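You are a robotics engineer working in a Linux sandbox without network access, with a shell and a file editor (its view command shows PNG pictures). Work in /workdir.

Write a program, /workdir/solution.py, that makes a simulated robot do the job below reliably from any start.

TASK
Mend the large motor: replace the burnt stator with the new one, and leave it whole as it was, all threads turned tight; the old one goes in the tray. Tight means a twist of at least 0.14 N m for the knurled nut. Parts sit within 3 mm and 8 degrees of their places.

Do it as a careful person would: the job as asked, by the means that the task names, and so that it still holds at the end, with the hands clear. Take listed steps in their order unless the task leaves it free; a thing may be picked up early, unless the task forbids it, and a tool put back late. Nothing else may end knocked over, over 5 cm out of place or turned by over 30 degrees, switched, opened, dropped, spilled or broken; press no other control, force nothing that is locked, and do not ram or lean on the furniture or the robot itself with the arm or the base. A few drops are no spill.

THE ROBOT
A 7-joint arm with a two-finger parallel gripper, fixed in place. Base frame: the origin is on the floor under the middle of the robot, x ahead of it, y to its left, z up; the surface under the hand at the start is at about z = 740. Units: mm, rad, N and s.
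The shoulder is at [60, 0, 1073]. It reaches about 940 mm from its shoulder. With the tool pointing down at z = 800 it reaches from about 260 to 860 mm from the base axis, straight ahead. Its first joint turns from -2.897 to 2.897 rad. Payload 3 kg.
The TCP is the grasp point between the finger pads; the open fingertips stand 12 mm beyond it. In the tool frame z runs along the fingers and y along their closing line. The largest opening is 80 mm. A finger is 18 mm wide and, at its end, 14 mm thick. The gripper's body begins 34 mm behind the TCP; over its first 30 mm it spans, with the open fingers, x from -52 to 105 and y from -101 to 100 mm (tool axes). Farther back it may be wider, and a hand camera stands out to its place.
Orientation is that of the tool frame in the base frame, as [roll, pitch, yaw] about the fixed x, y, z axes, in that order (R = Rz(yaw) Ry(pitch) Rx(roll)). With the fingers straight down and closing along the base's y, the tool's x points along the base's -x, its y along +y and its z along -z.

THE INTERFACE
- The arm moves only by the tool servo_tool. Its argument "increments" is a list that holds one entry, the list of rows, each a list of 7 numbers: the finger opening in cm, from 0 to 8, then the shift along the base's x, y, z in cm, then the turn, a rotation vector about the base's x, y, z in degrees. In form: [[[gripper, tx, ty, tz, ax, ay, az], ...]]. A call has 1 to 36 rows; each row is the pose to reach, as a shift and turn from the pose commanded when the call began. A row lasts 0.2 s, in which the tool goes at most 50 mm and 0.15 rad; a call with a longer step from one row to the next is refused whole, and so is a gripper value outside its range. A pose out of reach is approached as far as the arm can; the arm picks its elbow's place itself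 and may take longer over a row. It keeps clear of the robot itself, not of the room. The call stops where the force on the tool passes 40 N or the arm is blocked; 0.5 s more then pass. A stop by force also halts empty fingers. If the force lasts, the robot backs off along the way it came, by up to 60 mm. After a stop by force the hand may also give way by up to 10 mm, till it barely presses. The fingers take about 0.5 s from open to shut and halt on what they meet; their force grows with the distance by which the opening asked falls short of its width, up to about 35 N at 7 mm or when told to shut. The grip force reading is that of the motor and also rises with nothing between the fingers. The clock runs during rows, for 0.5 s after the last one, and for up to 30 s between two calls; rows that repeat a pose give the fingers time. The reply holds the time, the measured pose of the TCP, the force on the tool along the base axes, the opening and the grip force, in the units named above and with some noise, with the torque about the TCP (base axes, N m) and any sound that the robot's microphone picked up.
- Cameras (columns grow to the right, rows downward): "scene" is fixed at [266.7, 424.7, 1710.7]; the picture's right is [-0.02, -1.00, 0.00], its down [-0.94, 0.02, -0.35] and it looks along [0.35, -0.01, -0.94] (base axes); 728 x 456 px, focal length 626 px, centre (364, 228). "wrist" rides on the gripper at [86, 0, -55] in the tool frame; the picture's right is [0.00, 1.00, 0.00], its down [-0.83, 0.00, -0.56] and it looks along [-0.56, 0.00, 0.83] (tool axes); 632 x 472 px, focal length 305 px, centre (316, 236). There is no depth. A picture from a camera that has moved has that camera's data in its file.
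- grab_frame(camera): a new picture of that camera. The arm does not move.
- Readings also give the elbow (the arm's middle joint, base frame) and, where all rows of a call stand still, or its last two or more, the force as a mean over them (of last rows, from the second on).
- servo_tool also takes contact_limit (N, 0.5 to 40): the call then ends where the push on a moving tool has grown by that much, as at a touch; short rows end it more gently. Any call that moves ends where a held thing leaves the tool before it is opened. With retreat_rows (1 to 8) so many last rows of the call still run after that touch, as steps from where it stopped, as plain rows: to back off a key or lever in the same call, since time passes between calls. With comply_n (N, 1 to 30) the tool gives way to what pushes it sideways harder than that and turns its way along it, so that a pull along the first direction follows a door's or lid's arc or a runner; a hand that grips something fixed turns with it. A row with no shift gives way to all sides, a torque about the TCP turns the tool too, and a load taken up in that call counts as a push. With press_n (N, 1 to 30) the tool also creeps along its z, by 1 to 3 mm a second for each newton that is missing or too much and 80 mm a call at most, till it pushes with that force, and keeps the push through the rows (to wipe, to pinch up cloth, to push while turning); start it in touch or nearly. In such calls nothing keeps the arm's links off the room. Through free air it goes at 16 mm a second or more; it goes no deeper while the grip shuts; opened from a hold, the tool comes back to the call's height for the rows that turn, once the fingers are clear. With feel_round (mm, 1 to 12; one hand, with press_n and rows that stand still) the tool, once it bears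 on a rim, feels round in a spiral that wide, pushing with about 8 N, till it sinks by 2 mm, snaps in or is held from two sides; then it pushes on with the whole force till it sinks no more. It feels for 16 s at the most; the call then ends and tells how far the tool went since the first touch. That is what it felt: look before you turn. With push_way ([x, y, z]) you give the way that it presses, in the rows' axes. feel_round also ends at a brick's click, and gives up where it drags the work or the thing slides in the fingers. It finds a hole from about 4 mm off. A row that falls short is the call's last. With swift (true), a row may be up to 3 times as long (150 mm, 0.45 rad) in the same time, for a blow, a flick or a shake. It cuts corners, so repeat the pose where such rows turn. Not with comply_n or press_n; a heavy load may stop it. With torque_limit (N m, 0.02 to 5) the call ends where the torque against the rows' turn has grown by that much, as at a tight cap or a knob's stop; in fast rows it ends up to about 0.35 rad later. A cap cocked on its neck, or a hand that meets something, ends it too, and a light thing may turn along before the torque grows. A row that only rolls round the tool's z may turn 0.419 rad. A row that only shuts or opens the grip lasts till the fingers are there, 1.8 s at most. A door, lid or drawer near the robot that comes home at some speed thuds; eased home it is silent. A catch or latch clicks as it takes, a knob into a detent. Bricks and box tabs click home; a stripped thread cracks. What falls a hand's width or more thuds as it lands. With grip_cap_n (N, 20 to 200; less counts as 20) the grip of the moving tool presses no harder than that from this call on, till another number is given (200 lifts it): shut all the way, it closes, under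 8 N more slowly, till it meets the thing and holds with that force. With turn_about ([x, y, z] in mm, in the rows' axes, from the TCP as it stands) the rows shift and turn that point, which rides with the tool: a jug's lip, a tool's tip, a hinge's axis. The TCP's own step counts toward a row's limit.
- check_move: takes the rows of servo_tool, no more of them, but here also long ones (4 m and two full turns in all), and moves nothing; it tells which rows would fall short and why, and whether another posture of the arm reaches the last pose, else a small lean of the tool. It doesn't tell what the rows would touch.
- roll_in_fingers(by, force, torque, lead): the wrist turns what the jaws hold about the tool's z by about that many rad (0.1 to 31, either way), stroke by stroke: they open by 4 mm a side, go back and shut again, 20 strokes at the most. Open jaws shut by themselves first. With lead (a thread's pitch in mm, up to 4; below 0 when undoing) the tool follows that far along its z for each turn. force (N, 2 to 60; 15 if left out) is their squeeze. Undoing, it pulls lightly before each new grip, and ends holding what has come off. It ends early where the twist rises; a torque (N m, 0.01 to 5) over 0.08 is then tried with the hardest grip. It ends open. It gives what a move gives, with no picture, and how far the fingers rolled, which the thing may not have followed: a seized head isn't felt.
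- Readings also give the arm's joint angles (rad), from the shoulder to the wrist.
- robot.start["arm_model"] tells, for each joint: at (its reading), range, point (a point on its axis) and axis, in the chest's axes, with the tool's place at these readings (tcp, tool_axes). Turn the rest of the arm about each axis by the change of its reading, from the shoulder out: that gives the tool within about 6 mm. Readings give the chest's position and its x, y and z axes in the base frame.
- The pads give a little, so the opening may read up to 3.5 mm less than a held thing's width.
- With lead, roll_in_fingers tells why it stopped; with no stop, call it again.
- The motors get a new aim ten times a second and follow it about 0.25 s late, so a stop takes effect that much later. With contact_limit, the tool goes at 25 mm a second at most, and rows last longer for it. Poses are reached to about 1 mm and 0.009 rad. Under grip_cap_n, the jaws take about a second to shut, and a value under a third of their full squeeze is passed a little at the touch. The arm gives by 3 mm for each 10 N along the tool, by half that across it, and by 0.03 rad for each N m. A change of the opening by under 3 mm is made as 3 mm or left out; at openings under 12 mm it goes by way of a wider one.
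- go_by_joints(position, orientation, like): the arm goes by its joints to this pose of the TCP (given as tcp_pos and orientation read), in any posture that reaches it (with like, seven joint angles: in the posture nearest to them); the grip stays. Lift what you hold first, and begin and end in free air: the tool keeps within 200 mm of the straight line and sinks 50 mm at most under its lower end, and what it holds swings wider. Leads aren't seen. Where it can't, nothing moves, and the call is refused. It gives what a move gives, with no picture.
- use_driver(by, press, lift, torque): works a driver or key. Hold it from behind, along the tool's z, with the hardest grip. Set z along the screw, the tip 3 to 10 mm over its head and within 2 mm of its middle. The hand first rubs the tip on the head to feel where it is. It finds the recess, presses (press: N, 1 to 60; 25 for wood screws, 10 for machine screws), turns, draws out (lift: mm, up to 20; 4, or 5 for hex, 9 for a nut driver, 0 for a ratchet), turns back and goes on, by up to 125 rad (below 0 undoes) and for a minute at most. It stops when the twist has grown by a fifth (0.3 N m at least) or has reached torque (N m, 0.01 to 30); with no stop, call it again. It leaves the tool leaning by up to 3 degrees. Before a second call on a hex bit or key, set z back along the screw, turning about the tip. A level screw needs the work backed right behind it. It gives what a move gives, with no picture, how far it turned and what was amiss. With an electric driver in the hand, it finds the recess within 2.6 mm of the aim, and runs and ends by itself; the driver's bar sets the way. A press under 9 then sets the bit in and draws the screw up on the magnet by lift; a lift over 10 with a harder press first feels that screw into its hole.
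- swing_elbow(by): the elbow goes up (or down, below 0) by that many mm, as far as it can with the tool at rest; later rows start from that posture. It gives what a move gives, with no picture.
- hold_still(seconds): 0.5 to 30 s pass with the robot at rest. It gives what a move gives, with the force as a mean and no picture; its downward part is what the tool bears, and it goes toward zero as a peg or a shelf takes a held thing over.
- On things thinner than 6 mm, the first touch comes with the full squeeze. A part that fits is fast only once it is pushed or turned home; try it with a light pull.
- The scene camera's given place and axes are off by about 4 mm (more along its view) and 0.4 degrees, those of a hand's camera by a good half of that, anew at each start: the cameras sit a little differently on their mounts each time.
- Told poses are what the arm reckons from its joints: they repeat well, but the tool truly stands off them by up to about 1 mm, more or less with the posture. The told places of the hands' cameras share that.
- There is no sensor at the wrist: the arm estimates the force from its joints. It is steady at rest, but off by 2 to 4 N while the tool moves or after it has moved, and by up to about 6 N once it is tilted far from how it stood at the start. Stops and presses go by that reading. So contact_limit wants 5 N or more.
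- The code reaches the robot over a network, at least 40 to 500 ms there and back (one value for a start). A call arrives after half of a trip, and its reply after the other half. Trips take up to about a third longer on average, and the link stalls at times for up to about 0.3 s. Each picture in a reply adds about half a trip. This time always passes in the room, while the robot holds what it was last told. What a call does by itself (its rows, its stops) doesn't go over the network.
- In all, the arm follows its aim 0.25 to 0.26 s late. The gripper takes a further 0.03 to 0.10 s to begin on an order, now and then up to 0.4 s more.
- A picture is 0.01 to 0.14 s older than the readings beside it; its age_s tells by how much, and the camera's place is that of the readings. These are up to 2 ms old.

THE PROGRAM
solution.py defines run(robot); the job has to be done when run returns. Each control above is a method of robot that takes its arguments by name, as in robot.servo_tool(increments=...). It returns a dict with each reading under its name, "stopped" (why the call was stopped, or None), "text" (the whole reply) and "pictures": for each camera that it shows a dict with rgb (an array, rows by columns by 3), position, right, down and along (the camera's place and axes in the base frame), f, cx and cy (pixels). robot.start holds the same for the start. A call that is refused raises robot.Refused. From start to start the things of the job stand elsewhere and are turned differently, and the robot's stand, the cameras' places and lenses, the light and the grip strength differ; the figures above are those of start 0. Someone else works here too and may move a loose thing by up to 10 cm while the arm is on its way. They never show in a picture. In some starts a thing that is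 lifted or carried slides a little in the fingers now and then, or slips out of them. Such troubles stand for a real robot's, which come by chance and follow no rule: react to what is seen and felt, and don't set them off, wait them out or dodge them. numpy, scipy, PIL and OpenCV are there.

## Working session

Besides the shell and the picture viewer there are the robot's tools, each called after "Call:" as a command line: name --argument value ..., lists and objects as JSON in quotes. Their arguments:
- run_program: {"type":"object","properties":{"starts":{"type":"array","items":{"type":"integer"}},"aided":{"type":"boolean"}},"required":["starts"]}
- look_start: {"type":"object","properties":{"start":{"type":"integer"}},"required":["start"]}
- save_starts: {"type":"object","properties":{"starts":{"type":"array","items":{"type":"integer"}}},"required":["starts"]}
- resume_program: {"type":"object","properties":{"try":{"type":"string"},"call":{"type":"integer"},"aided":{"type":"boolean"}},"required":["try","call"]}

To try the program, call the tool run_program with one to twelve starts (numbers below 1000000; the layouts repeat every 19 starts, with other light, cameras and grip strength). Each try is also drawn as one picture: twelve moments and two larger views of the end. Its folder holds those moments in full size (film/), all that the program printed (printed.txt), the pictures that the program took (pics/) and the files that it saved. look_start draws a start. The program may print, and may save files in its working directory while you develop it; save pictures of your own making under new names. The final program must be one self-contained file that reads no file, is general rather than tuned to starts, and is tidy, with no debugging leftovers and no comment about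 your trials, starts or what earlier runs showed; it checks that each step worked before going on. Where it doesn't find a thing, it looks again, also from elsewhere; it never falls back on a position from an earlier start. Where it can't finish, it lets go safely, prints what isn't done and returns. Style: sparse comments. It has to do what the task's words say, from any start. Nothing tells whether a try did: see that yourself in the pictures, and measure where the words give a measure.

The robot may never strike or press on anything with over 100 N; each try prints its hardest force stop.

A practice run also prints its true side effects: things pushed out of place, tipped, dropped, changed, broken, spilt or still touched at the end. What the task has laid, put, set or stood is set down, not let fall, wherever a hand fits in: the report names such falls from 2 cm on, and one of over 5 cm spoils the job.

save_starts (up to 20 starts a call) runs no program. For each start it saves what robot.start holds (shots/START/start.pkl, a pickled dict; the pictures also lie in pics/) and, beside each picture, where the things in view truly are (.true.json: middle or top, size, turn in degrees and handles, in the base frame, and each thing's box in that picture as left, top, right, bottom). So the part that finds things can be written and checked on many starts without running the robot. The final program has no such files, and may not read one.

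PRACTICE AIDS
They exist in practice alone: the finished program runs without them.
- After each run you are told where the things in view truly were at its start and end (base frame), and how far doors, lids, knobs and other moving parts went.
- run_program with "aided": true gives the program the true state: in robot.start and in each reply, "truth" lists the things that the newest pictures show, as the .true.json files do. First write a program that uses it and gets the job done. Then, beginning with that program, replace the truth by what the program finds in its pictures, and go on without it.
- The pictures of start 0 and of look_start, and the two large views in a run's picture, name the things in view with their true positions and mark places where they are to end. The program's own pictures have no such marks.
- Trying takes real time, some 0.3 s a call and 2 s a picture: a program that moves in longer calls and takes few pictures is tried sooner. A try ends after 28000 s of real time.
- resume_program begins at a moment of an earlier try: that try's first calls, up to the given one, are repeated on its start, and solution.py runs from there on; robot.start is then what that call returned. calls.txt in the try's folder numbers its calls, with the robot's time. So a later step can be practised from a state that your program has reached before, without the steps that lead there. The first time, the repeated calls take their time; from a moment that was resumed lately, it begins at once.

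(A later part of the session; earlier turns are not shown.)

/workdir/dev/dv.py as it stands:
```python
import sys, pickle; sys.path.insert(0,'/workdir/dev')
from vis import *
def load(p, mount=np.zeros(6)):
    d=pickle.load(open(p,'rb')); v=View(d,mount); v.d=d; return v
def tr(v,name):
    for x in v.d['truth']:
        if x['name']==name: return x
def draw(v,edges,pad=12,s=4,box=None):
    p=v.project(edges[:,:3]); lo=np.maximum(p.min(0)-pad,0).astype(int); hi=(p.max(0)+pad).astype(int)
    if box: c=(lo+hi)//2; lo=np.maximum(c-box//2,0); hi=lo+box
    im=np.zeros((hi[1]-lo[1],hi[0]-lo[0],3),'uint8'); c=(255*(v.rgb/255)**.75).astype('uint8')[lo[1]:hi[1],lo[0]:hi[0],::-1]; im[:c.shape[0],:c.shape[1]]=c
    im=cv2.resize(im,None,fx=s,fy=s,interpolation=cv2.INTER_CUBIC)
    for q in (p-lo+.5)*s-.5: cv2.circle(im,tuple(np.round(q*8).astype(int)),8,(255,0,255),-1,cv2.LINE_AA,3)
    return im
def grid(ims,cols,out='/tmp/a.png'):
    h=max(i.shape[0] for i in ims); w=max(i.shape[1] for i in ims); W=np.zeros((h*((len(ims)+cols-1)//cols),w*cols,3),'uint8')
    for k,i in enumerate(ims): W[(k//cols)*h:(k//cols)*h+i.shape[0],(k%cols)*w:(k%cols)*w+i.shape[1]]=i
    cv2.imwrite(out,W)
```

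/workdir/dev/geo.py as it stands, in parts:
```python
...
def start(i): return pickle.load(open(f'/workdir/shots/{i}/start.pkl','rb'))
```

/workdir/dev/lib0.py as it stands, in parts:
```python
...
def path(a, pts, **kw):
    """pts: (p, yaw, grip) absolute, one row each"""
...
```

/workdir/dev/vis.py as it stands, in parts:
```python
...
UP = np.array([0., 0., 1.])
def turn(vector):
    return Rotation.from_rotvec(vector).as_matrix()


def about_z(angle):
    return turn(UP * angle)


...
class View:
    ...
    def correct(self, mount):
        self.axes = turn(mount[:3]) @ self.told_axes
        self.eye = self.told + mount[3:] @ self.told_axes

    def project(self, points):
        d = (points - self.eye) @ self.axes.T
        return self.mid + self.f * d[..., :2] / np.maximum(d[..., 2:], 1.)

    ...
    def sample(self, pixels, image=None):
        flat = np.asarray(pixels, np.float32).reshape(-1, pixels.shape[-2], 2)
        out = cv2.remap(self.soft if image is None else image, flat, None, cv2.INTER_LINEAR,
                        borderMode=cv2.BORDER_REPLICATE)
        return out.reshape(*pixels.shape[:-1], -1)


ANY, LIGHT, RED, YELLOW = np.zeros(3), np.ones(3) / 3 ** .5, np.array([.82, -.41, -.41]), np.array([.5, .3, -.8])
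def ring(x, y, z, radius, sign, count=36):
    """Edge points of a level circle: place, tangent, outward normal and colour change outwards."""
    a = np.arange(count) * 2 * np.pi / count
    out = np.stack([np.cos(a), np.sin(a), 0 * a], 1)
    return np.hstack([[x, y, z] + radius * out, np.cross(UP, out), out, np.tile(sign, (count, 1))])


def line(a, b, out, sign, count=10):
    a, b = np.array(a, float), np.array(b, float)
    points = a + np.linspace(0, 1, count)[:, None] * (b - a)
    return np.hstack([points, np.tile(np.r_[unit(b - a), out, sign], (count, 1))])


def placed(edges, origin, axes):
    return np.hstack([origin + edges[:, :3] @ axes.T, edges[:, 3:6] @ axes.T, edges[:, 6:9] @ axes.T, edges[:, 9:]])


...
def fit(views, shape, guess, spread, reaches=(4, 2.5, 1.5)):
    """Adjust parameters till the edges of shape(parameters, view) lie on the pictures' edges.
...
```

View /tmp/a.png

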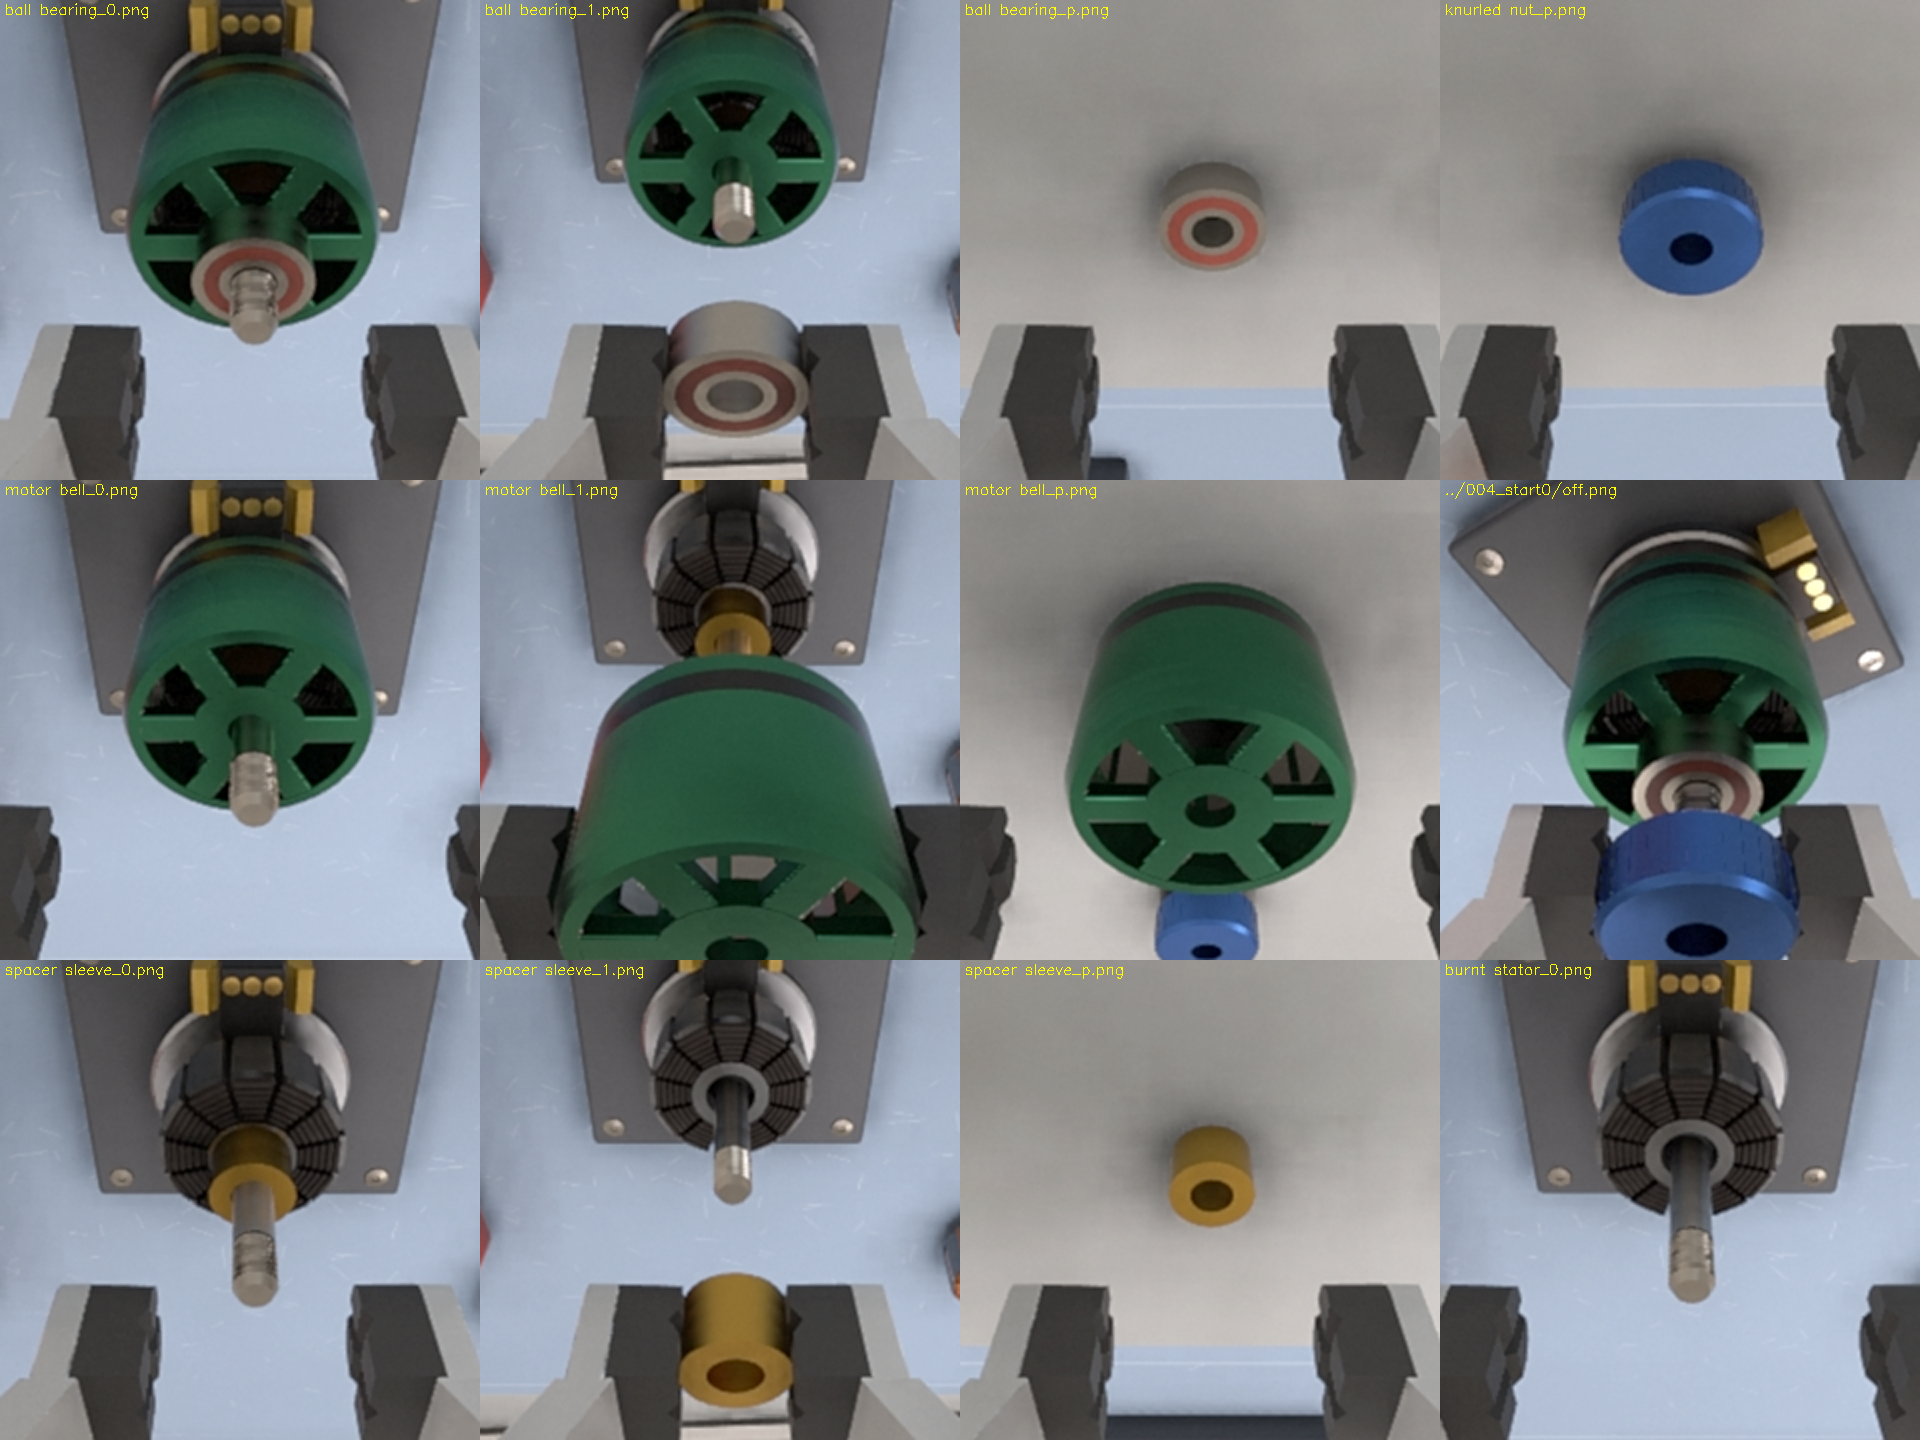

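```bash
cd /workdir; cat >> dev/vis.py <<'EOF'


def arc(z, radius, first, last, sign, count):
    a = np.linspace(first, last, count)
    out = np.stack([np.cos(a), np.sin(a), 0 * a], 1)
    return np.hstack([z * UP + radius * out, np.stack([-out[:, 1], out[:, 0], 0 * a], 1), out, np.tile(sign, (count, 1))])


def outline(eye, radius, top, bottom, count=24):
    """Silhouette of an upright cylinder, seen from above."""
    near, half = np.arctan2(eye[1], eye[0]), np.arccos(min(radius / np.hypot(*eye[:2]), 1))
    edges = [arc(top, radius, near + half, near - half + 2 * np.pi, ANY, count)]
    if bottom < top:
        edges.append(arc(bottom, radius, near - half, near + half, ANY, count * 2 // 3))
        for a in (near - half, near + half):
            out = np.array([np.cos(a), np.sin(a), 0])
            edges.append(line(radius * out + bottom * UP, radius * out + top * UP, out, ANY, 5))
    return np.vstack(edges)
EOF
cat > dev/t1.py <<'EOF'
from dv import *
np.set_printoptions(precision=2,suppress=True,linewidth=200)
def blue(v):
    r,g,b=v.rgb.transpose(2,0,1); return ((b-r)>.42*b)&(b-g>.2*b)&(b>35)
def ortho(v,img,z,c,half,res):
    g=np.arange(-half,half+1e-6,res); X,Y=np.meshgrid(g+c[0],g+c[1])
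    P=np.stack([X,Y,0*X+z],-1); return v.sample(v.project(P),img),P
def motor(p,v,D):
    v.correct(p[:6]); o=np.r_[p[6:8],0]; A=about_z(p[8]); eye=(v.eye-o)@A
    e=[ring(0,0,824.5,D[0],LIGHT,24),outline(eye,D[1],824.5+D[2],900)]
    for u in (-D[3],D[3]):
        for w in (D[4],D[5]): e.append(ring(u,w,D[6],D[7],-LIGHT,12))
    return placed(np.vstack(e),o,A)
D0=np.array([4.2,14,-.7,37.5,-34,36,746.5,3.3])
ims=[]
for s in (1,4,5,6,9,13,16):
    vs=[load(f'runs/012_start{s}/{n}.pkl') for n in ('c0','c1','c2','c3','s0','s1','s2')][:4]
    t=tr(vs[0],'knurled nut'); M=np.array(t['centre'][:2],float); psi=np.radians(t['yaw'])
    obs=[]
    for v in vs:
        x,a=fit([v],lambda p,v: np.vstack([ring(*p,824.5,4.2,LIGHT,24),placed(outline(v.eye-np.r_[p,0],14,823.8,900),np.r_[p,0],np.eye(3))]),M,[5,5],(10,6,3,2))
        obs.append(v.project(np.r_[x,824.5]))
    def c(p):
        for v in vs: v.correct(p[:6])
        return np.r_[np.concatenate([v.project(np.r_[p[6:8],824.5])-q for v,q in zip(vs,obs)])/.3,p[:6]/[.004,.004,.004,2,2,3]]
    p0=least_squares(c,np.r_[np.zeros(6),M],x_scale=[.004]*3+[1]*5).x
    x,a=fit(vs,lambda p,v: motor(p[:9],v,p[9:]),np.r_[p0,psi,D0],[.02]*3+[10]*5+[.05]+[5]*8,(6,6,4,4,2.5,1.5,1.5))
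    print(s,np.degrees(x[:3]),x[3:6],x[6:8]-M,np.degrees(x[8]-psi).round(2),x[9:],round(a,2))
    if s in(1,9): ims+=[draw(v,motor(x[:9],v,x[9:]),s=2,box=260) for v in vs]
grid(ims,4)
EOF
cd /workdir; PYTHONPATH=dev python3 dev/t1.py
```

```text
Traceback (most recent call last):
  File "/workdir/dev/t1.py", line 1, in <module>
    from dv import *
  File "/workdir/dev/dv.py", line 2, in <module>
    from vis import *
  File "/workdir/dev/vis.py", line 1, in <module>
    import cv2
ModuleNotFoundError: No module named 'cv2'
```

View /tmp/a.png

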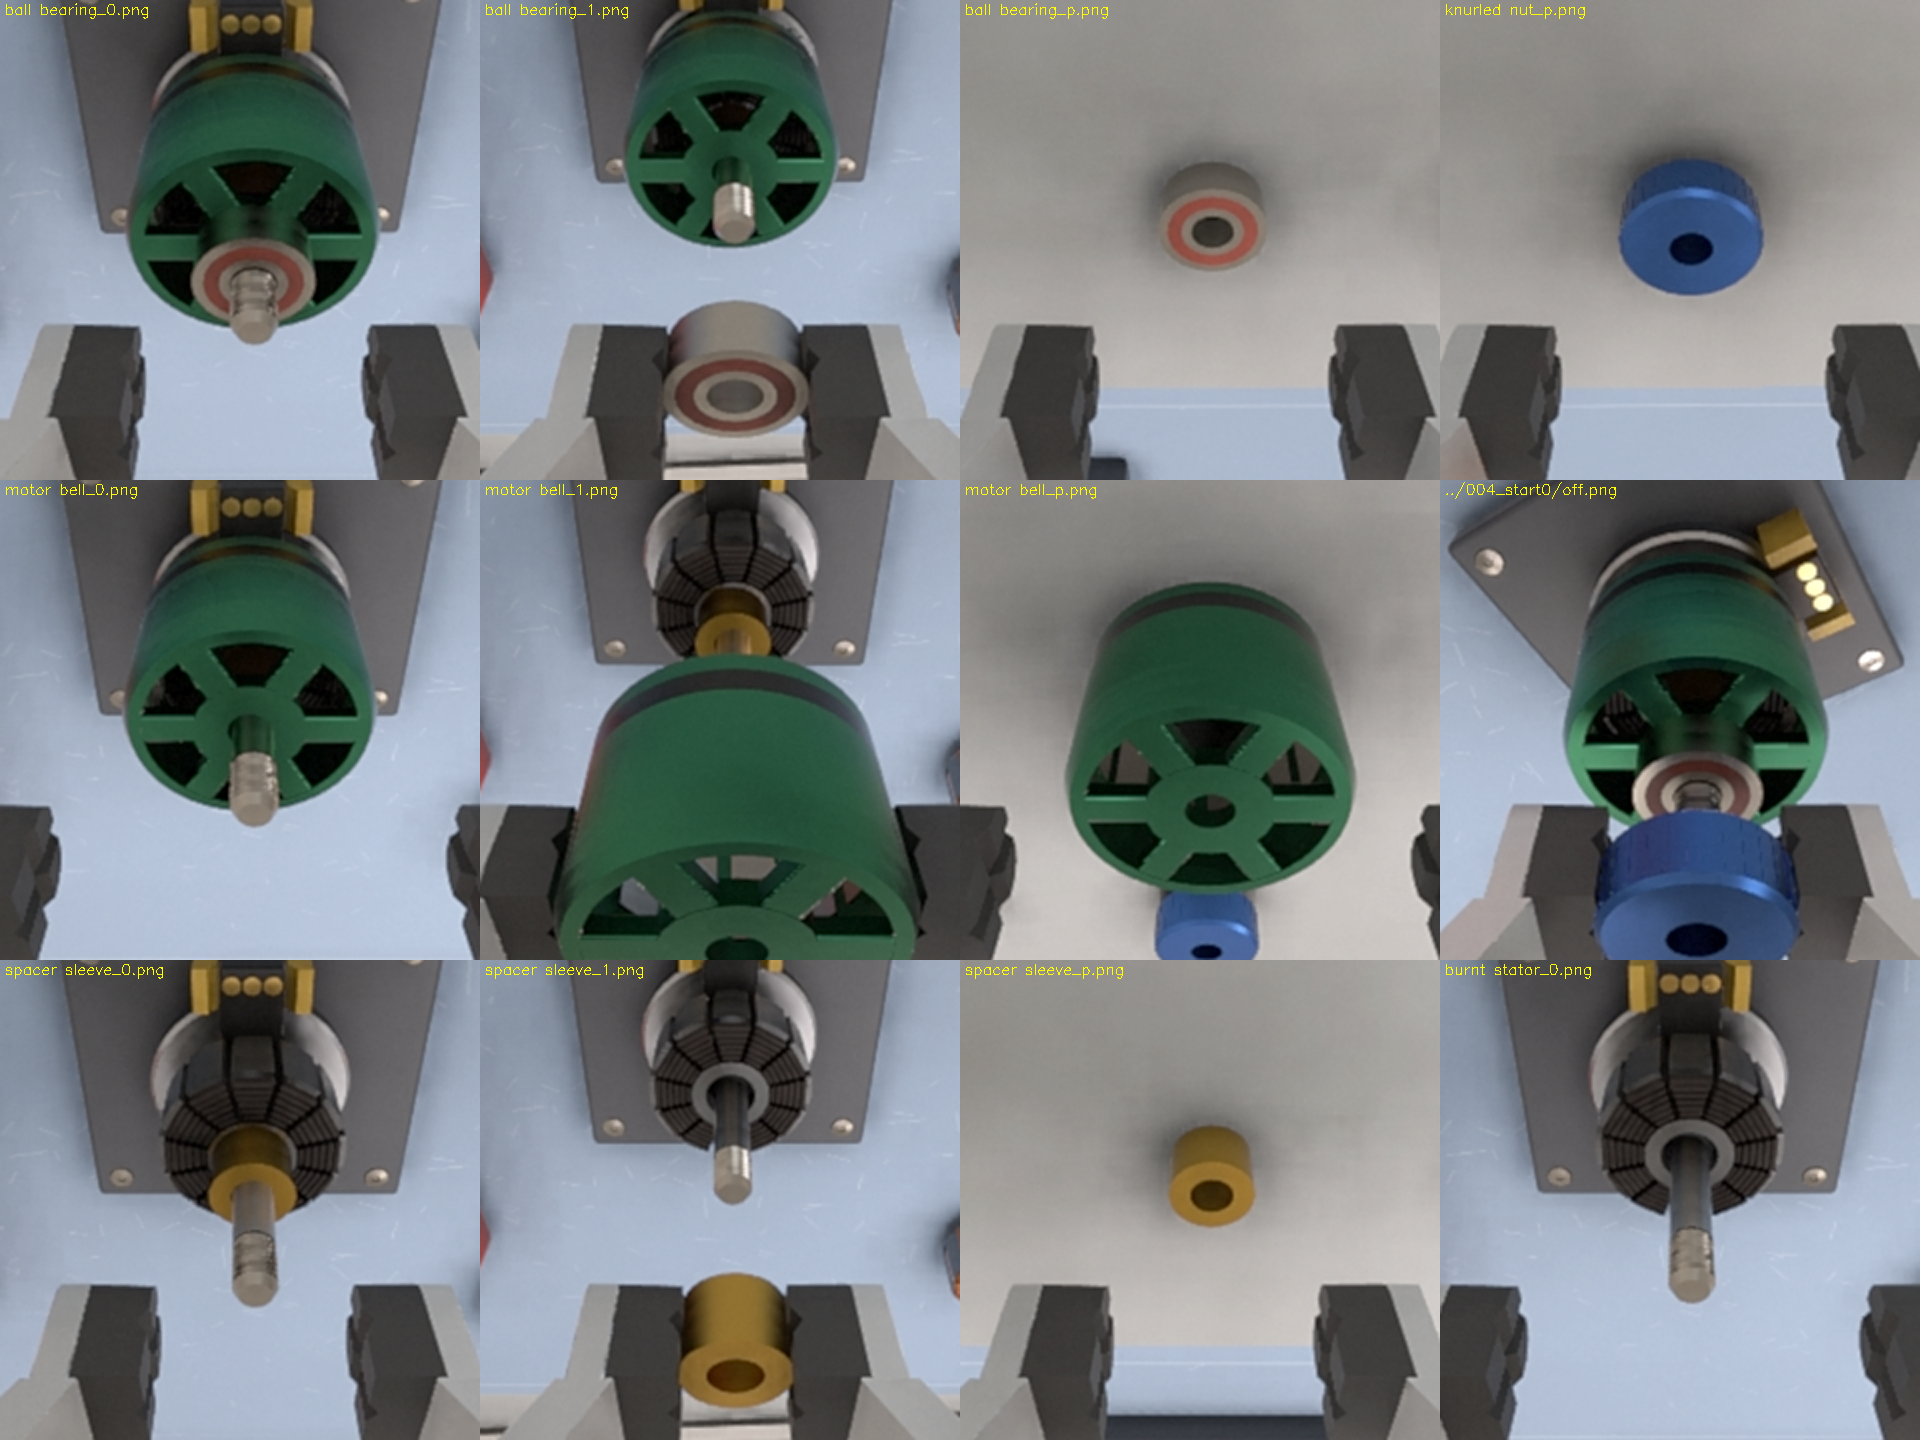

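```bash
cd /workdir; python3 dev/t1.py
```

```text
1 [-0.39 -0.06  0.02] [-0.42  0.85  5.51] [-0.42  0.69] -0.12 [  4.2   13.98  -1.08  37.13 -34.01  34.37 749.87   3.15] 0.91
4 [0.   0.16 0.15] [ 0.83  0.24 -0.43] [-1.1   0.57] -0.01 [  4.02  13.78  -1.08  36.62 -33.57  33.86 751.23   3.2 ] 0.9
5 [-0.26 -0.07  0.01] [ 0.45  2.51 -4.19] [-0.22 -0.44] 0.01 [  4.09  13.93  -1.17  36.86 -33.69  34.13 750.55   3.16] 0.9
6 [0.01 0.2  0.19] [-2.11 -0.89 -0.71] [ 0.59 -0.49] 0.07 [  4.1   13.83  -1.04  36.71 -33.73  33.72 751.19   3.12] 0.93
9 [ 0.07 -0.01 -0.01] [-0.27  0.78 -0.37] [ 0.83 -0.77] -0.06 [  4.1   13.87  -1.08  36.75 -33.75  33.86 750.99   3.16] 0.9
13 [0.36 0.04 0.09] [ 3.28  1.61 -1.49] [-0.64  1.  ] -0.02 [  4.06  13.8   -1.07  36.66 -33.73  33.7  751.41   3.17] 0.91
16 [-0.2   0.08  0.22] [-1.6   2.25  1.92] [0.01 0.07] 0.06 [  4.12  13.89  -0.96  37.03 -33.91  34.19 750.32   3.14] 0.9
```

```bash
cd /workdir; sed -i 's/D0=np.array(.*/D0=np.array([4.1,14,-1.1,37,-34,34,750,3.15])/; s/+\[5\]\*8/+[1,1,1,.001,.001,.001,3,1]/' dev/t1.py; python3 dev/t1.py;  sed -i 's/)\]\[:4\]/)]/' dev/t1.py; python3 dev/t1.py
```

```text
1 [-0.49 -0.07  0.03] [-0.44  1.19  5.97] [-0.42  0.75] -0.12 [  4.19  13.95  -1.11  37.   -34.    34.   750.23   3.13] 0.91
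4 [0.2  0.15 0.15] [ 0.84 -0.46 -1.78] [-1.1   0.57] 0.01 [  4.07  13.89  -1.01  37.   -34.    34.   750.93   3.22] 0.9
5 [-0.19 -0.02 -0.08] [ 0.61  2.25 -4.79] [-0.17 -0.43] -0.08 [  4.12  13.99  -1.17  37.   -34.    34.   750.53   3.17] 0.9
6 [0.18 0.22 0.16] [-2.08 -1.51 -1.77] [ 0.58 -0.5 ] 0.04 [  4.14  13.93  -0.99  37.   -34.    34.   750.84   3.14] 0.92
9 [ 0.2   0.01 -0.02] [-0.22  0.3  -1.25] [ 0.83 -0.78] -0.05 [  4.14  13.96  -1.05  37.   -34.    34.   750.76   3.18] 0.9
13 [0.55 0.02 0.13] [ 3.26  0.94 -2.68] [-0.64  0.97] 0.02 [  4.1   13.92  -1.03  37.   -34.    34.   751.02   3.2 ] 0.91
16 [-0.25  0.12  0.22] [-1.51  2.38  1.98] [0.04 0.1 ] 0.05 [  4.12  13.88  -0.96  37.   -34.    34.   750.52   3.17] 0.9
1 [-0.33 -0.11  0.09] [-0.48  0.84  5.81] [-0.44  0.76] -0.02 [  4.23  13.99  -1.15  37.   -34.    34.   750.49   3.13] 0.87
4 [0.2  0.18 0.11] [ 0.9  -0.47 -1.87] [-1.1   0.57] -0.03 [  4.07  13.9   -1.01  37.   -34.    34.   750.88   3.23] 0.57
5 [-0.26 -0.06  0.  ] [ 0.5   2.43 -4.68] [-0.17 -0.44] 0.04 [  4.11  13.97  -1.17  37.   -34.    34.   750.38   3.18] 0.57
6 [0.06 0.21 0.18] [-2.12 -1.19 -1.59] [ 0.57 -0.51] 0.07 [  4.12  13.86  -0.91  37.   -34.    34.   750.74   3.12] 0.69
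9 [ 0.16  0.01 -0.04] [-0.24  0.37 -1.25] [ 0.83 -0.77] -0.1 [  4.18  14.    -1.13  37.   -34.    34.   750.68   3.18] 0.83
13 [ 0.3  -0.01  0.13] [ 3.17  1.57 -2.31] [-0.65  0.96] 0.03 [  4.03  13.79  -0.9   37.   -34.    34.   750.75   3.19] 0.73
16 [-0.24  0.12  0.21] [-1.52  2.41  1.96] [0.1  0.11] 0.03 [  4.17  13.97  -1.15  37.   -34.    34.   750.55   3.17] 0.83
```

```bash
cd /workdir; cat > dev/t2.py <<'EOF'
from dv import *
ims=[]
for f in ['runs/006_start0/ns%d.pkl'%i for i in (0,2,3,4)]+['runs/012_start%d/%s.pkl'%a for a in ((1,'s0'),(4,'s1'),(9,'s2'),(13,'s0'))]:
    v=load(f); t=tr(v,'new stator'); 
    c=v.project(np.array(t['centre'],float)).astype(int)
    im=(255*(v.rgb/255)**.75).astype('uint8')[max(c[1]-65,0):c[1]+65,c[0]-65:c[0]+65,::-1]
    ims.append(cv2.resize(im,None,fx=3,fy=3,interpolation=cv2.INTER_CUBIC))
grid(ims,4)
EOF
python3 dev/t2.py
```

```text
(no output)
```

View /tmp/a.png

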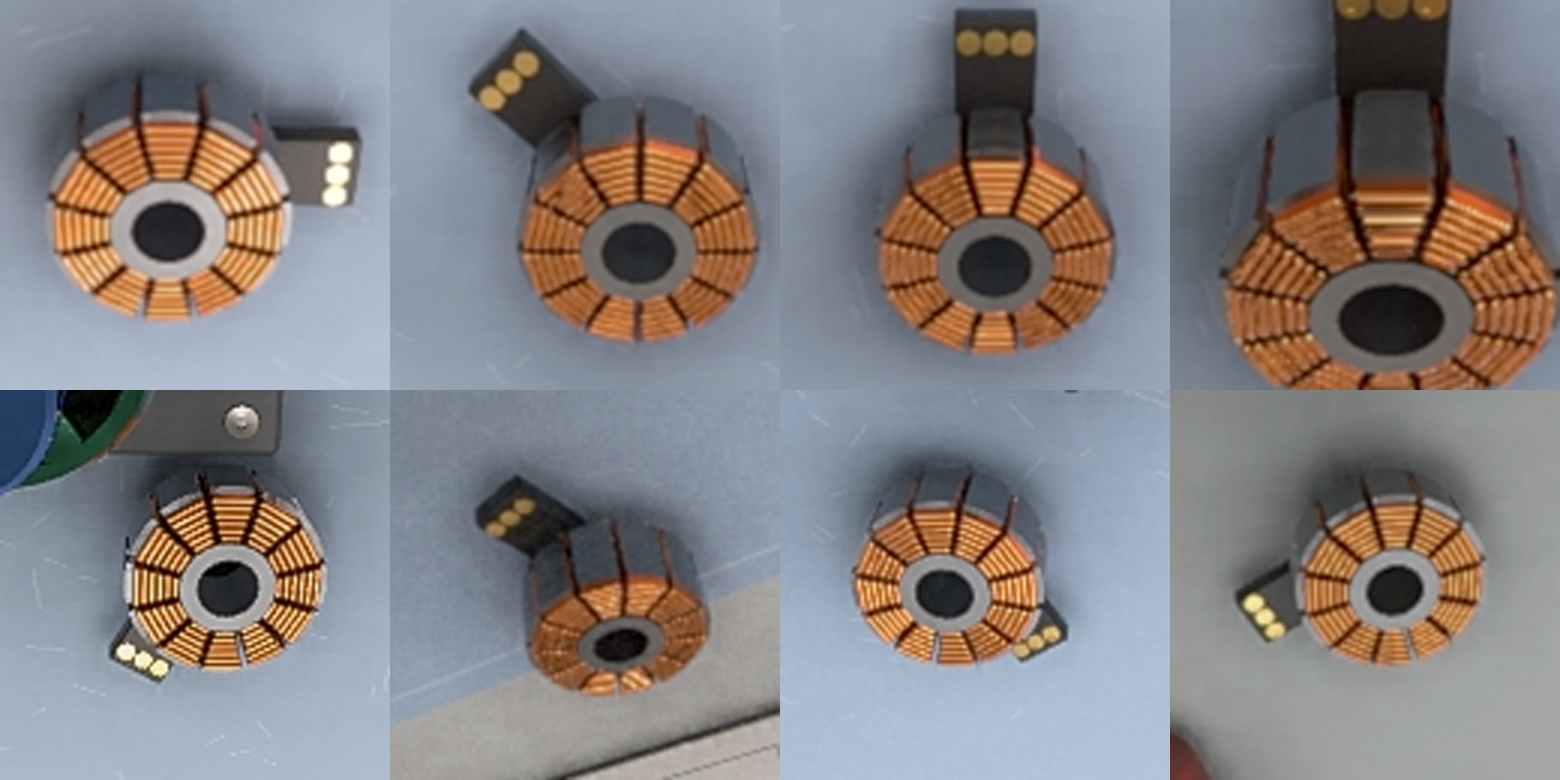

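```bash
cd /workdir; cat > dev/cal.py <<'EOF'
from dv import *
np.set_printoptions(precision=2,suppress=True,linewidth=200)
def motor(p,v,hole=True):
    v.correct(p[:6]); o=np.r_[p[6:8],0]; A=about_z(p[8]); eye=(v.eye-o)@A
    e=[ring(0,0,824.5,4.1,LIGHT,24),outline(eye,13.95,823.4,900)]
    for u in (-37,37):
        for w in (-34,34): e.append(ring(u,w,750.7,3.15,-LIGHT,12))
    return placed(np.vstack(e),o,A)
def calib(vs,M,psi):
    obs=[]
    for v in vs:
        x,a=fit([v],lambda p,v: np.vstack([ring(*p,824.5,4.2,LIGHT,24),placed(outline(v.eye-np.r_[p,0],14,823.8,900),np.r_[p,0],np.eye(3))]),M,[5,5],(10,6,3,2))
        obs.append(v.project(np.r_[x,824.5]))
    def c(p):
        for v in vs: v.correct(p[:6])
        return np.r_[np.concatenate([v.project(np.r_[p[6:8],824.5])-q for v,q in zip(vs,obs)])/.3,p[:6]/[.004,.004,.004,2,2,3]]
    p0=least_squares(c,np.r_[np.zeros(6),M],x_scale=[.004]*3+[1]*5).x
    return fit(vs,motor,np.r_[p0,psi],[.02]*3+[10]*5+[.05],(6,6,4,4,2.5,1.5,1.5))
if __name__=='__main__':
    out={}
    for s in (1,4,5,6,9,13,16,0):
        vs=[load(f'runs/012_start{s}/{n}.pkl') for n in ('c0','c1','c2','c3')] if s else [load(f'runs/002_start0/v{i}.pkl') for i in range(4)]
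        t=tr(vs[0],'knurled nut'); x,a=calib(vs,np.array(t['centre'][:2],float),np.radians(t['yaw'])); out[s]=x
        print(s,np.degrees(x[:3]),x[3:],a, [v.d['tcp'] for v in vs] if s==0 else '')
    pickle.dump(out,open('dev/cal.pkl','wb'))
EOF
python3 dev/cal.py
cat > dev/t3.py <<'EOF'
from dv import *
np.set_printoptions(precision=2,suppress=True,linewidth=200)
C=pickle.load(open('dev/cal.pkl','rb'))
def st(D):
    e=[ring(0,0,0,D[0],LIGHT,24),ring(0,0,D[2],D[1],RED,24)]
    for k in range(12):
        A=about_z(np.radians(15+30*k))
        for s in (-1,1): e.append(placed(line([10.5,s*D[3],D[4]],[17,s*D[3],D[4]],[0,s,0],LIGHT,3),0,A))
        e.append(placed(line([D[5],-2,D[6]],[D[5],2,D[6]],[1,0,0],-RED,3),0,about_z(np.radians(30*k))))
    for k in (-1,0,1): e.append(ring(D[7],k*D[8],D[9],D[10],-LIGHT,10))
    e.append(line([D[11],-5,D[9]],[D[11],5,D[9]],[1,0,0],LIGHT,5))
    for s in(-1,1): e.append(line([27,s*D[12],D[9]],[33,s*D[12],D[9]],[0,s,0],LIGHT,4))
    return np.vstack(e)
D0=np.array([5.5,8.7,0,.5,0,19,0,30.5,4.5,-22,2.1,34.5,7])
def tpose(t):
    th=np.radians(t['yaw']); d=np.array([np.sin(th),-np.cos(th),0]); ti=np.radians(t['tilt']); n=np.cos(ti)*UP-np.sin(ti)*d; t1=np.cos(ti)*d+np.sin(ti)*UP
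    return np.array(t['centre'])-7*t1+13*n, np.stack([t1,np.cross(n,t1),n],1)
if __name__=='__main__':
  ims=[]
  for s in (0,1,4,5,6,9,13,16):
    vs=[load(f'runs/012_start{s}/s{i}.pkl',C[s][:6]) for i in range(3)] if s else [load(f'runs/006_start0/ns{i}.pkl',C[0][:6]) for i in range(5)]
    o,A=tpose(tr(vs[0],'new stator'))
    sh=lambda p,v: placed(st(p[6:]),p[:3],turn(p[3:6])@A)
    x,a=fit(vs,sh,np.r_[o,0,0,0,D0],[3]*3+[.1]*3+[2]*13,(4,3,2,1.5,1.5))
    B=turn(x[3:6])@A
    print(s,x[:3]-o,x[2].round(1),np.degrees(x[3:6]),np.degrees(np.arccos(B[2,2])).round(1),x[6:],round(a,2))
    ims.append(draw(vs[0],sh(x,vs[0]),s=3,box=130))
  grid(ims,4)
EOF
python3 dev/t3.py
```

```text
1 [-0.38 -0.08  0.03] [ -0.46   0.97   5.93 162.59 672.75  -0.  ] 0.9088541666666666 
4 [0.15 0.17 0.13] [  0.88  -0.38  -1.77 211.9  572.57  -0.  ] 0.8984375 
5 [-0.16 -0.02 -0.08] [  0.61   2.18  -4.79 671.83 -63.44  -1.57] 0.9010416666666666 
6 [0.12 0.22 0.16] [ -2.09  -1.37  -1.66 590.57 430.5   -0.78] 0.9244791666666666 
9 [ 0.18  0.01 -0.03] [  -0.23    0.35   -1.17  672.83 -163.77   -1.57] 0.9036458333333334 
13 [0.46 0.01 0.15] [  3.23   1.13  -2.61 212.35 572.97   0.  ] 0.9166666666666666 
16 [-0.2   0.07  0.28] [ -1.6    2.28   1.95 484.04 395.12  -0.78] 0.8984375 
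0 [ 0.12  0.21 -0.07] [ -1.76   1.35   4.72 520.76 431.89  -0.78] 0.8958333333333334 [array([519.9, 430.4, 949.7]), array([520. , 430.9, 859.8]), array([520.2, 430.1, 840.2]), array([519.8, 431. , 840.1])]
0 [0.75 1.26 0.25] 763.8 [-0.17 -0.51 -0.4 ] 9.6 [  5.97   9.61  -0.16   0.6   -0.7   19.23  -1.57  31.01   4.4  -19.56   1.93  35.1    6.71] 0.96
1 [-0.97  0.28 -0.59] 763.0 [ 0.45 -0.3  -0.1 ] 10.5 [  6.02   9.78   0.19   0.76  -0.66  18.94  -2.11  31.01   4.48 -20.26   1.84  34.47   7.06] 0.89
4 [-0.58  0.56  0.37] 764.0 [ 0.69 -0.29  0.09] 9.4 [  5.59   9.42  -0.23   0.79  -0.84  19.33  -1.85  30.81   4.3  -19.83   1.9   38.03   6.86] 0.93
5 [ 0.37 -0.43 -0.7 ] 762.9 [-0.27 -0.45  0.28] 9.7 [  5.92   9.57  -0.1    0.75  -0.8   19.33  -1.79  31.17   4.6  -19.99   1.86  35.12   6.62] 0.95
6 [-0.2  -0.58 -0.12] 763.5 [ 0.4  -0.38  0.35] 10.5 [  5.99   9.84   0.15   0.76  -0.6   18.96  -1.96  31.23   4.46 -20.24   1.75  34.6    7.42] 0.96
9 [ 1.08 -1.13 -0.  ] 763.6 [ 0.14 -0.21  0.02] 10.2 [  5.97   9.66  -0.05   0.73  -0.76  19.23  -1.72  31.3    2.65 -22.37   2.17  34.96   8.13] 0.9
13 [-1.13  1.    0.01] 763.6 [ 0.22 -0.91 -0.07] 10.9 [  5.8    9.87  -0.12   0.8   -0.67  19.1   -1.56  31.52   2.38 -23.12   2.21  35.12   7.32] 0.92
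16 [-0.43  0.25 -0.65] 762.9 [ 0.2  -0.47 -0.05] 10.1 [  5.85   9.59  -0.06   0.78  -0.84  19.26  -1.69  30.98   4.57 -20.07   1.9   35.09   6.45] 0.95
```

```bash
cd /workdir; python3 - <<'EOF'
import sys; sys.path.insert(0,'dev')
from cal import *
for i in range(7):
    v=load(f'runs/002_start0/v{i}.pkl'); print(i,v.d['tcp'],np.degrees(np.arctan2(-v.d['R'][1,0],-v.d['R'][0,0])).round(1), v.d['R'][:,2].round(4), (v.told-v.d['tcp'])@v.d['R'])
C=pickle.load(open('dev/cal.pkl','rb'))
for f in ['004_start0/off','004_start0/off2','007_start0/knurled nut_0','007_start0/knurled nut_1','007_start0/knurled nut_2','005_start0/knurled nut_p']:
    v=load(f'runs/{f}.pkl',C[0][:6]); t=tr(v,'knurled nut'); c=np.array(t['centre'])+[0,0,7.5]
    x,a=fit([v],lambda p,v: np.vstack([ring(*p,4.1,LIGHT,24),placed(outline(v.eye-p,13.95,-1.1,-14),p,np.eye(3))]),c,[5,5,5],(10,6,3,2,1.5))
    print(f,v.d['tcp'],x,c,(x-v.d['tcp'])@v.d['R'],round(a,2),v.d['w'])
for f in ['005_start0/ball bearing_0','005_start0/ball bearing_1','005_start0/ball bearing_p']+[f'007_start0/ball bearing_{i}' for i in range(4)]:
    v=load(f'runs/{f}.pkl',C[0][:6]); t=tr(v,'ball bearing'); c=np.array(t['centre'])+[0,0,4.5]
    x,a=fit([v],lambda p,v: np.vstack([ring(*p[:3],p[3],RED,24),ring(*p[:3],p[4],-RED,24),placed(outline(v.eye-p[:3],11,0,-9),p[:3],np.eye(3))]),np.r_[c,6.2,9.3],[5,5,5,1,1],(6,3,2,1.5))
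    print(f,v.d['tcp'],x,c,(x[:3]-v.d['tcp'])@v.d['R'],round(a,2),v.d['w'])
for f in ['005_start0/spacer sleeve_0','005_start0/spacer sleeve_1','005_start0/spacer sleeve_p']+[f'007_start0/spacer sleeve_{i}' for i in range(4)]:
    v=load(f'runs/{f}.pkl',C[0][:6]); t=tr(v,'spacer sleeve'); c=np.array(t['centre'])+[0,0,6]
    x,a=fit([v],lambda p,v: np.vstack([ring(*p[:3],p[3],LIGHT,24),placed(outline(v.eye-p[:3],8.5,0,-12),p[:3],np.eye(3))]),np.r_[c,4.3],[5,5,5,1],(6,3,2,1.5))
    print(f,v.d['tcp'],x,c,(x[:3]-v.d['tcp'])@v.d['R'],round(a,2),v.d['w'])
for f in ['005_start0/motor bell_0','005_start0/motor bell_1','005_start0/motor bell_p']+[f'007_start0/motor bell_{i}' for i in range(4)]:
    v=load(f'runs/{f}.pkl',C[0][:6]); t=tr(v,'motor bell'); c=np.array(t['centre'])+[0,0,17]
    x,a=fit([v],lambda p,v: np.vstack([ring(*p[:3],p[3],LIGHT,24),placed(outline(v.eye-p[:3],25,p[4],p[5]),p[:3],np.eye(3))]),np.r_[c,4.3,-1,-34],[5,5,5,1,2,2],(6,3,2,1.5))
    print(f,v.d['tcp'],x,c,(x[:3]-v.d['tcp'])@v.d['R'],round(a,2),v.d['w'])
EOF
```

```text
0 [519.9 430.4 949.7] 45.0 [-0.  0. -1.] [ 84.26  -0.21 -54.83]
1 [520.  430.9 859.8] 45.0 [-0.  0. -1.] [ 84.04  -0.42 -54.73]
2 [520.2 430.1 840.2] 45.0 [-0.  0. -1.] [ 84.26  -0.21 -54.53]
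3 [519.8 431.  840.1] -45.1 [-0. -0. -1.] [ 85.49   1.35 -54.5 ]
4 [506.9 567.8 800. ] 44.9 [-0. -0. -1.] [ 84.33  -0.31 -54.53]
5 [507.1 568.1 799.8] -45.0 [-0.  0. -1.] [ 85.32   1.24 -54.63]
6 [442.2 508.7 789.1] 45.0 [-0.  0. -1.] [ 84.29  -0.32 -54.9 ]
004_start0/off [520.5 430.4 828.5] [522.31 428.52 836.48] [521.  429.  835.5] [ 2.3  -1.22 -7.98] 0.88 26.9
004_start0/off2 [520.  430.8 850. ] [519.33 430.57 857.51] [519.  430.  856.5] [ 0.63  0.3  -7.51] 0.73 26.9
007_start0/knurled nut_0 [321.8 431.4 788.3] [323.53 432.03 753.72] [322.  431.  754.5] [-1.84 -0.72 34.57] 0.89 43.9
007_start0/knurled nut_1 [519.6 430.5 837.5] [521.01 431.62 838.69] [519.  430.  839.5] [-1.79 -0.21 -1.2 ] 0.72 26.6
007_start0/knurled nut_2 [519.6 431.4 830.3] [521.38 432.78 831.44] [520.  431.  832.5] [-2.23 -0.29 -1.15] 0.74 26.6
005_start0/knurled nut_p [321.9 430.9 790.3] [323.59 432.51 753.74] [322.  431.  754.5] [-2.33 -0.17 36.56] 0.91 43.7
005_start0/ball bearing_0 [519.8 431.2 835.2] [520.23 431.06 809.91   6.22   8.89] [520.  431.  808.5] [-0.15 -0.36 25.29] 0.77 35.8
005_start0/ball bearing_1 [520.  430.9 860.3] [523.85 434.42 853.16   5.8    9.1 ] [520.  430.  856.5] [-5.2  -0.2   7.15] 0.52 21.1
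005_start0/ball bearing_p [371.4 381.4 789.6] [373.29 382.92 748.28   6.25   9.1 ] [372.  382.  748.5] [-2.33 -0.18 41.32] 0.91 37.9
007_start0/ball bearing_0 [371.  381.5 788.8] [373.49 383.34 747.78   6.28   9.14] [372.  382.  748.5] [-3.26 -0.4  41.01] 0.94 37.7
007_start0/ball bearing_1 [519.2 431.3 837.3] [522.51 434.6  829.66   5.74   9.31] [519.  431.  832.5] [-4.72 -0.    7.62] 0.49 21.1
007_start0/ball bearing_2 [519.7 431.4 813.6] [521.06 432.55 808.77   6.3    8.93] [520.  431.  809.5] [-1.79 -0.14  4.83] 0.62 21.1
007_start0/ball bearing_3 [519.5 431.2 834.9] [520.05 431.05 810.56   6.14   8.82] [520.  431.  808.5] [-0.38 -0.45 24.34] 0.8 36.0
005_start0/spacer sleeve_0 [519.7 430.6 835.1] [517.92 429.09 799.54   4.08] [520. 431. 796.] [ 2.43  0.21 35.56] 0.58 30.7
005_start0/spacer sleeve_1 [519.5 430.3 860. ] [521.64 432.6  858.61   4.23] [520. 430. 860.] [-3.13  0.11  1.39] 0.97 16.1
005_start0/spacer sleeve_p [421.1 332.3 789.9] [422.65 333.53 750.01   4.17] [421. 331. 752.] [-1.85 -0.21 39.89] 1.0 33.1
007_start0/spacer sleeve_0 [420.  331.1 789.1] [422.74 333.69 750.26   4.18] [421. 331. 752.] [-3.97 -0.06 38.83] 1.0 33.1
007_start0/spacer sleeve_1 [519.  431.6 837.2] [521.28 433.54 835.01   4.21] [519. 431. 836.] [-2.99 -0.25  2.17] 0.99 16.1
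007_start0/spacer sleeve_2 [519.4 431.5 822.3] [521.57 433.56 820.14   4.2 ] [520. 431. 821.] [-3.   -0.08  2.14] 0.91 16.1
007_start0/spacer sleeve_3 [519.5 430.8 835. ] [517.17 428.79 801.01   4.18] [519. 431. 796.] [ 2.9   0.29 34.  ] 0.57 31.2
005_start0/motor bell_0 [519.4 431.  835. ] [522.26 432.66 798.16   4.3   -1.47 -38.46] [520. 430. 800.] [-3.31 -0.79 36.84] 0.68 64.1
005_start0/motor bell_1 [520.  430.7 859.6] [521.13 431.55 867.28   4.13  -0.84 -34.06] [520. 430. 868.] [-1.37 -0.21 -7.68] 0.88 49.7
005_start0/motor bell_p [264.5 374.6 789.8] [267.39 376.06 772.96   4.16  -1.34 -34.78] [265. 374. 774.] [-3.11 -1.   16.84] 0.86 65.8
007_start0/motor bell_0 [265.7 374.6 800.2] [267.31 376.24 772.93   4.17  -1.64 -34.68] [265. 374. 774.] [-2.43  0.11 27.26] 0.91 66.0
007_start0/motor bell_1 [519.9 430.9 849.8] [521.17 432.01 857.81   4.11  -0.84 -34.1 ] [520. 431. 858.] [-1.65 -0.13 -8.02] 0.92 49.7
007_start0/motor bell_2 [520.1 431.  804.5] [521.16 431.69 811.03   4.63   0.14 -31.53] [520. 431. 813.] [-1.21 -0.28 -6.54] 0.58 49.7
007_start0/motor bell_3 [519.  431.2 835.3] [521.82 432.94 798.48   4.31  -1.63 -35.78] [520. 431. 800.] [-3.37 -0.71 36.81] 0.76 63.6
```

```bash
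cd /workdir; python3 - <<'EOF'
import sys,glob; sys.path.insert(0,'dev')
from cal import *
for s in (0,1,4,5,6,9,13,16):
    fs=glob.glob(f'runs/0*_start{s}/*.pkl'); A=[];b=[];Q=[]
    for f in fs:
        if f.endswith('sc.pkl'): continue
        d=pickle.load(open(f,'rb'))
        if 'tcp' not in d or np.linalg.norm(np.array(d['position'])-d['tcp'])>200: continue
        A.append(np.hstack([d['R'],np.eye(3)[:,:2]])); b.append(np.array(d['position'])-d['tcp'])
        Q.append(Rotation.from_matrix(np.array([d[k] for k in('right','down','along')])@d['R']).as_rotvec())
    A=np.vstack(A); b=np.concatenate(b); x=np.linalg.lstsq(A,b,rcond=None)[0]
    x0=np.linalg.lstsq(A[:,:3],b,rcond=None)[0]
    print(s,len(Q),x,(A@x-b).std().round(2),x0,(A[:,:3]@x0-b).std().round(2),np.degrees(np.mean(Q,0)),np.degrees(np.std(Q,0)))
import json
for s in (0,1,4,5,6,9,13,16):
    d=pickle.load(open(f'shots/{s}/start.pkl','rb')); R=Rotation.from_euler('xyz',d['orientation']).as_matrix(); c=d['pictures']['wrist']
    print(s,(np.array(c['position'])-d['tcp_pos'])@R, c['f'],c['cx'],c['cy'], np.array(d['arm_model']['tcp'])+d['chest position']-d['tcp_pos'], list(c.keys()) if s==0 else '')
EOF
```

```text
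0 55 [ 85.59   0.03 -54.51   1.19   0.68] 0.17 [ 84.6   -0.1  -54.54] 0.49 [ 26.8   26.78 -87.11] [0.04 0.05 0.04]
1 9 [ 85.57   0.04 -54.58  -1.45   0.45] 0.12 [ 85.4    1.16 -54.58] 0.57 [ 26.8   26.85 -87.02] [0.05 0.04 0.03]
4 9 [ 85.66  -0.05 -54.56  -1.21   0.61] 0.15 [ 85.34   0.91 -54.56] 0.53 [ 26.85  26.9  -87.15] [0.06 0.07 0.05]
5 9 [ 85.68   0.02 -54.63  -0.44  -0.86] 0.13 [ 85.91  -0.67 -54.63] 0.34 [ 26.91  26.82 -87.21] [0.05 0.08 0.04]
6 9 [ 85.57  -0.04 -54.5    1.09  -0.63] 0.14 [ 85.2   -0.91 -54.5 ] 0.5 [ 26.79  26.83 -87.08] [0.05 0.03 0.05]
9 9 [ 85.63  -0.12 -54.43   0.85  -0.64] 0.17 [ 84.93  -0.49 -54.43] 0.44 [ 26.84  26.81 -86.98] [0.06 0.05 0.07]
13 9 [ 85.55   0.11 -54.51  -0.45   1.04] 0.18 [ 84.83   0.56 -54.51] 0.46 [ 26.81  26.74 -87.14] [0.08 0.04 0.08]
16 9 [ 85.54   0.04 -54.48  -1.44  -0.19] 0.19 [ 86.6    0.54 -54.48] 0.49 [ 26.81  26.79 -87.07] [0.04 0.04 0.06]
0 [ 84.5    0.42 -54.5 ] 305.2 316.0 236.0 [ 0.  -0.3 -0. ] ['position', 'right', 'down', 'along', 'f', 'cx', 'cy', 'age_s', 'rgb']
1 [ 87.2    0.45 -54.8 ] 305.2 316.0 236.0 [-0.1 -0.1  0.2] 
4 [ 86.5    0.78 -54.5 ] 305.2 316.0 236.0 [ 0.4 -0.1 -0.1] 
5 [ 86.2   -0.82 -54.4 ] 305.2 316.0 236.0 [-0.2  0.3 -0. ] 
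6 [ 84.66  -0.45 -54.31] 305.2 316.0 236.0 [-0.1  0.1 -0.2] 
9 [ 84.8   -0.27 -54.5 ] 305.2 316.0 236.0 [-0.1 -0.1  0.1] 
13 [ 86.3    1.38 -54.7 ] 305.2 316.0 236.0 [0.  0.2 0.1] 
16 [ 87.05  -0.37 -54.49] 305.2 316.0 236.0 [-0.1 -0.1  0. ] 
```

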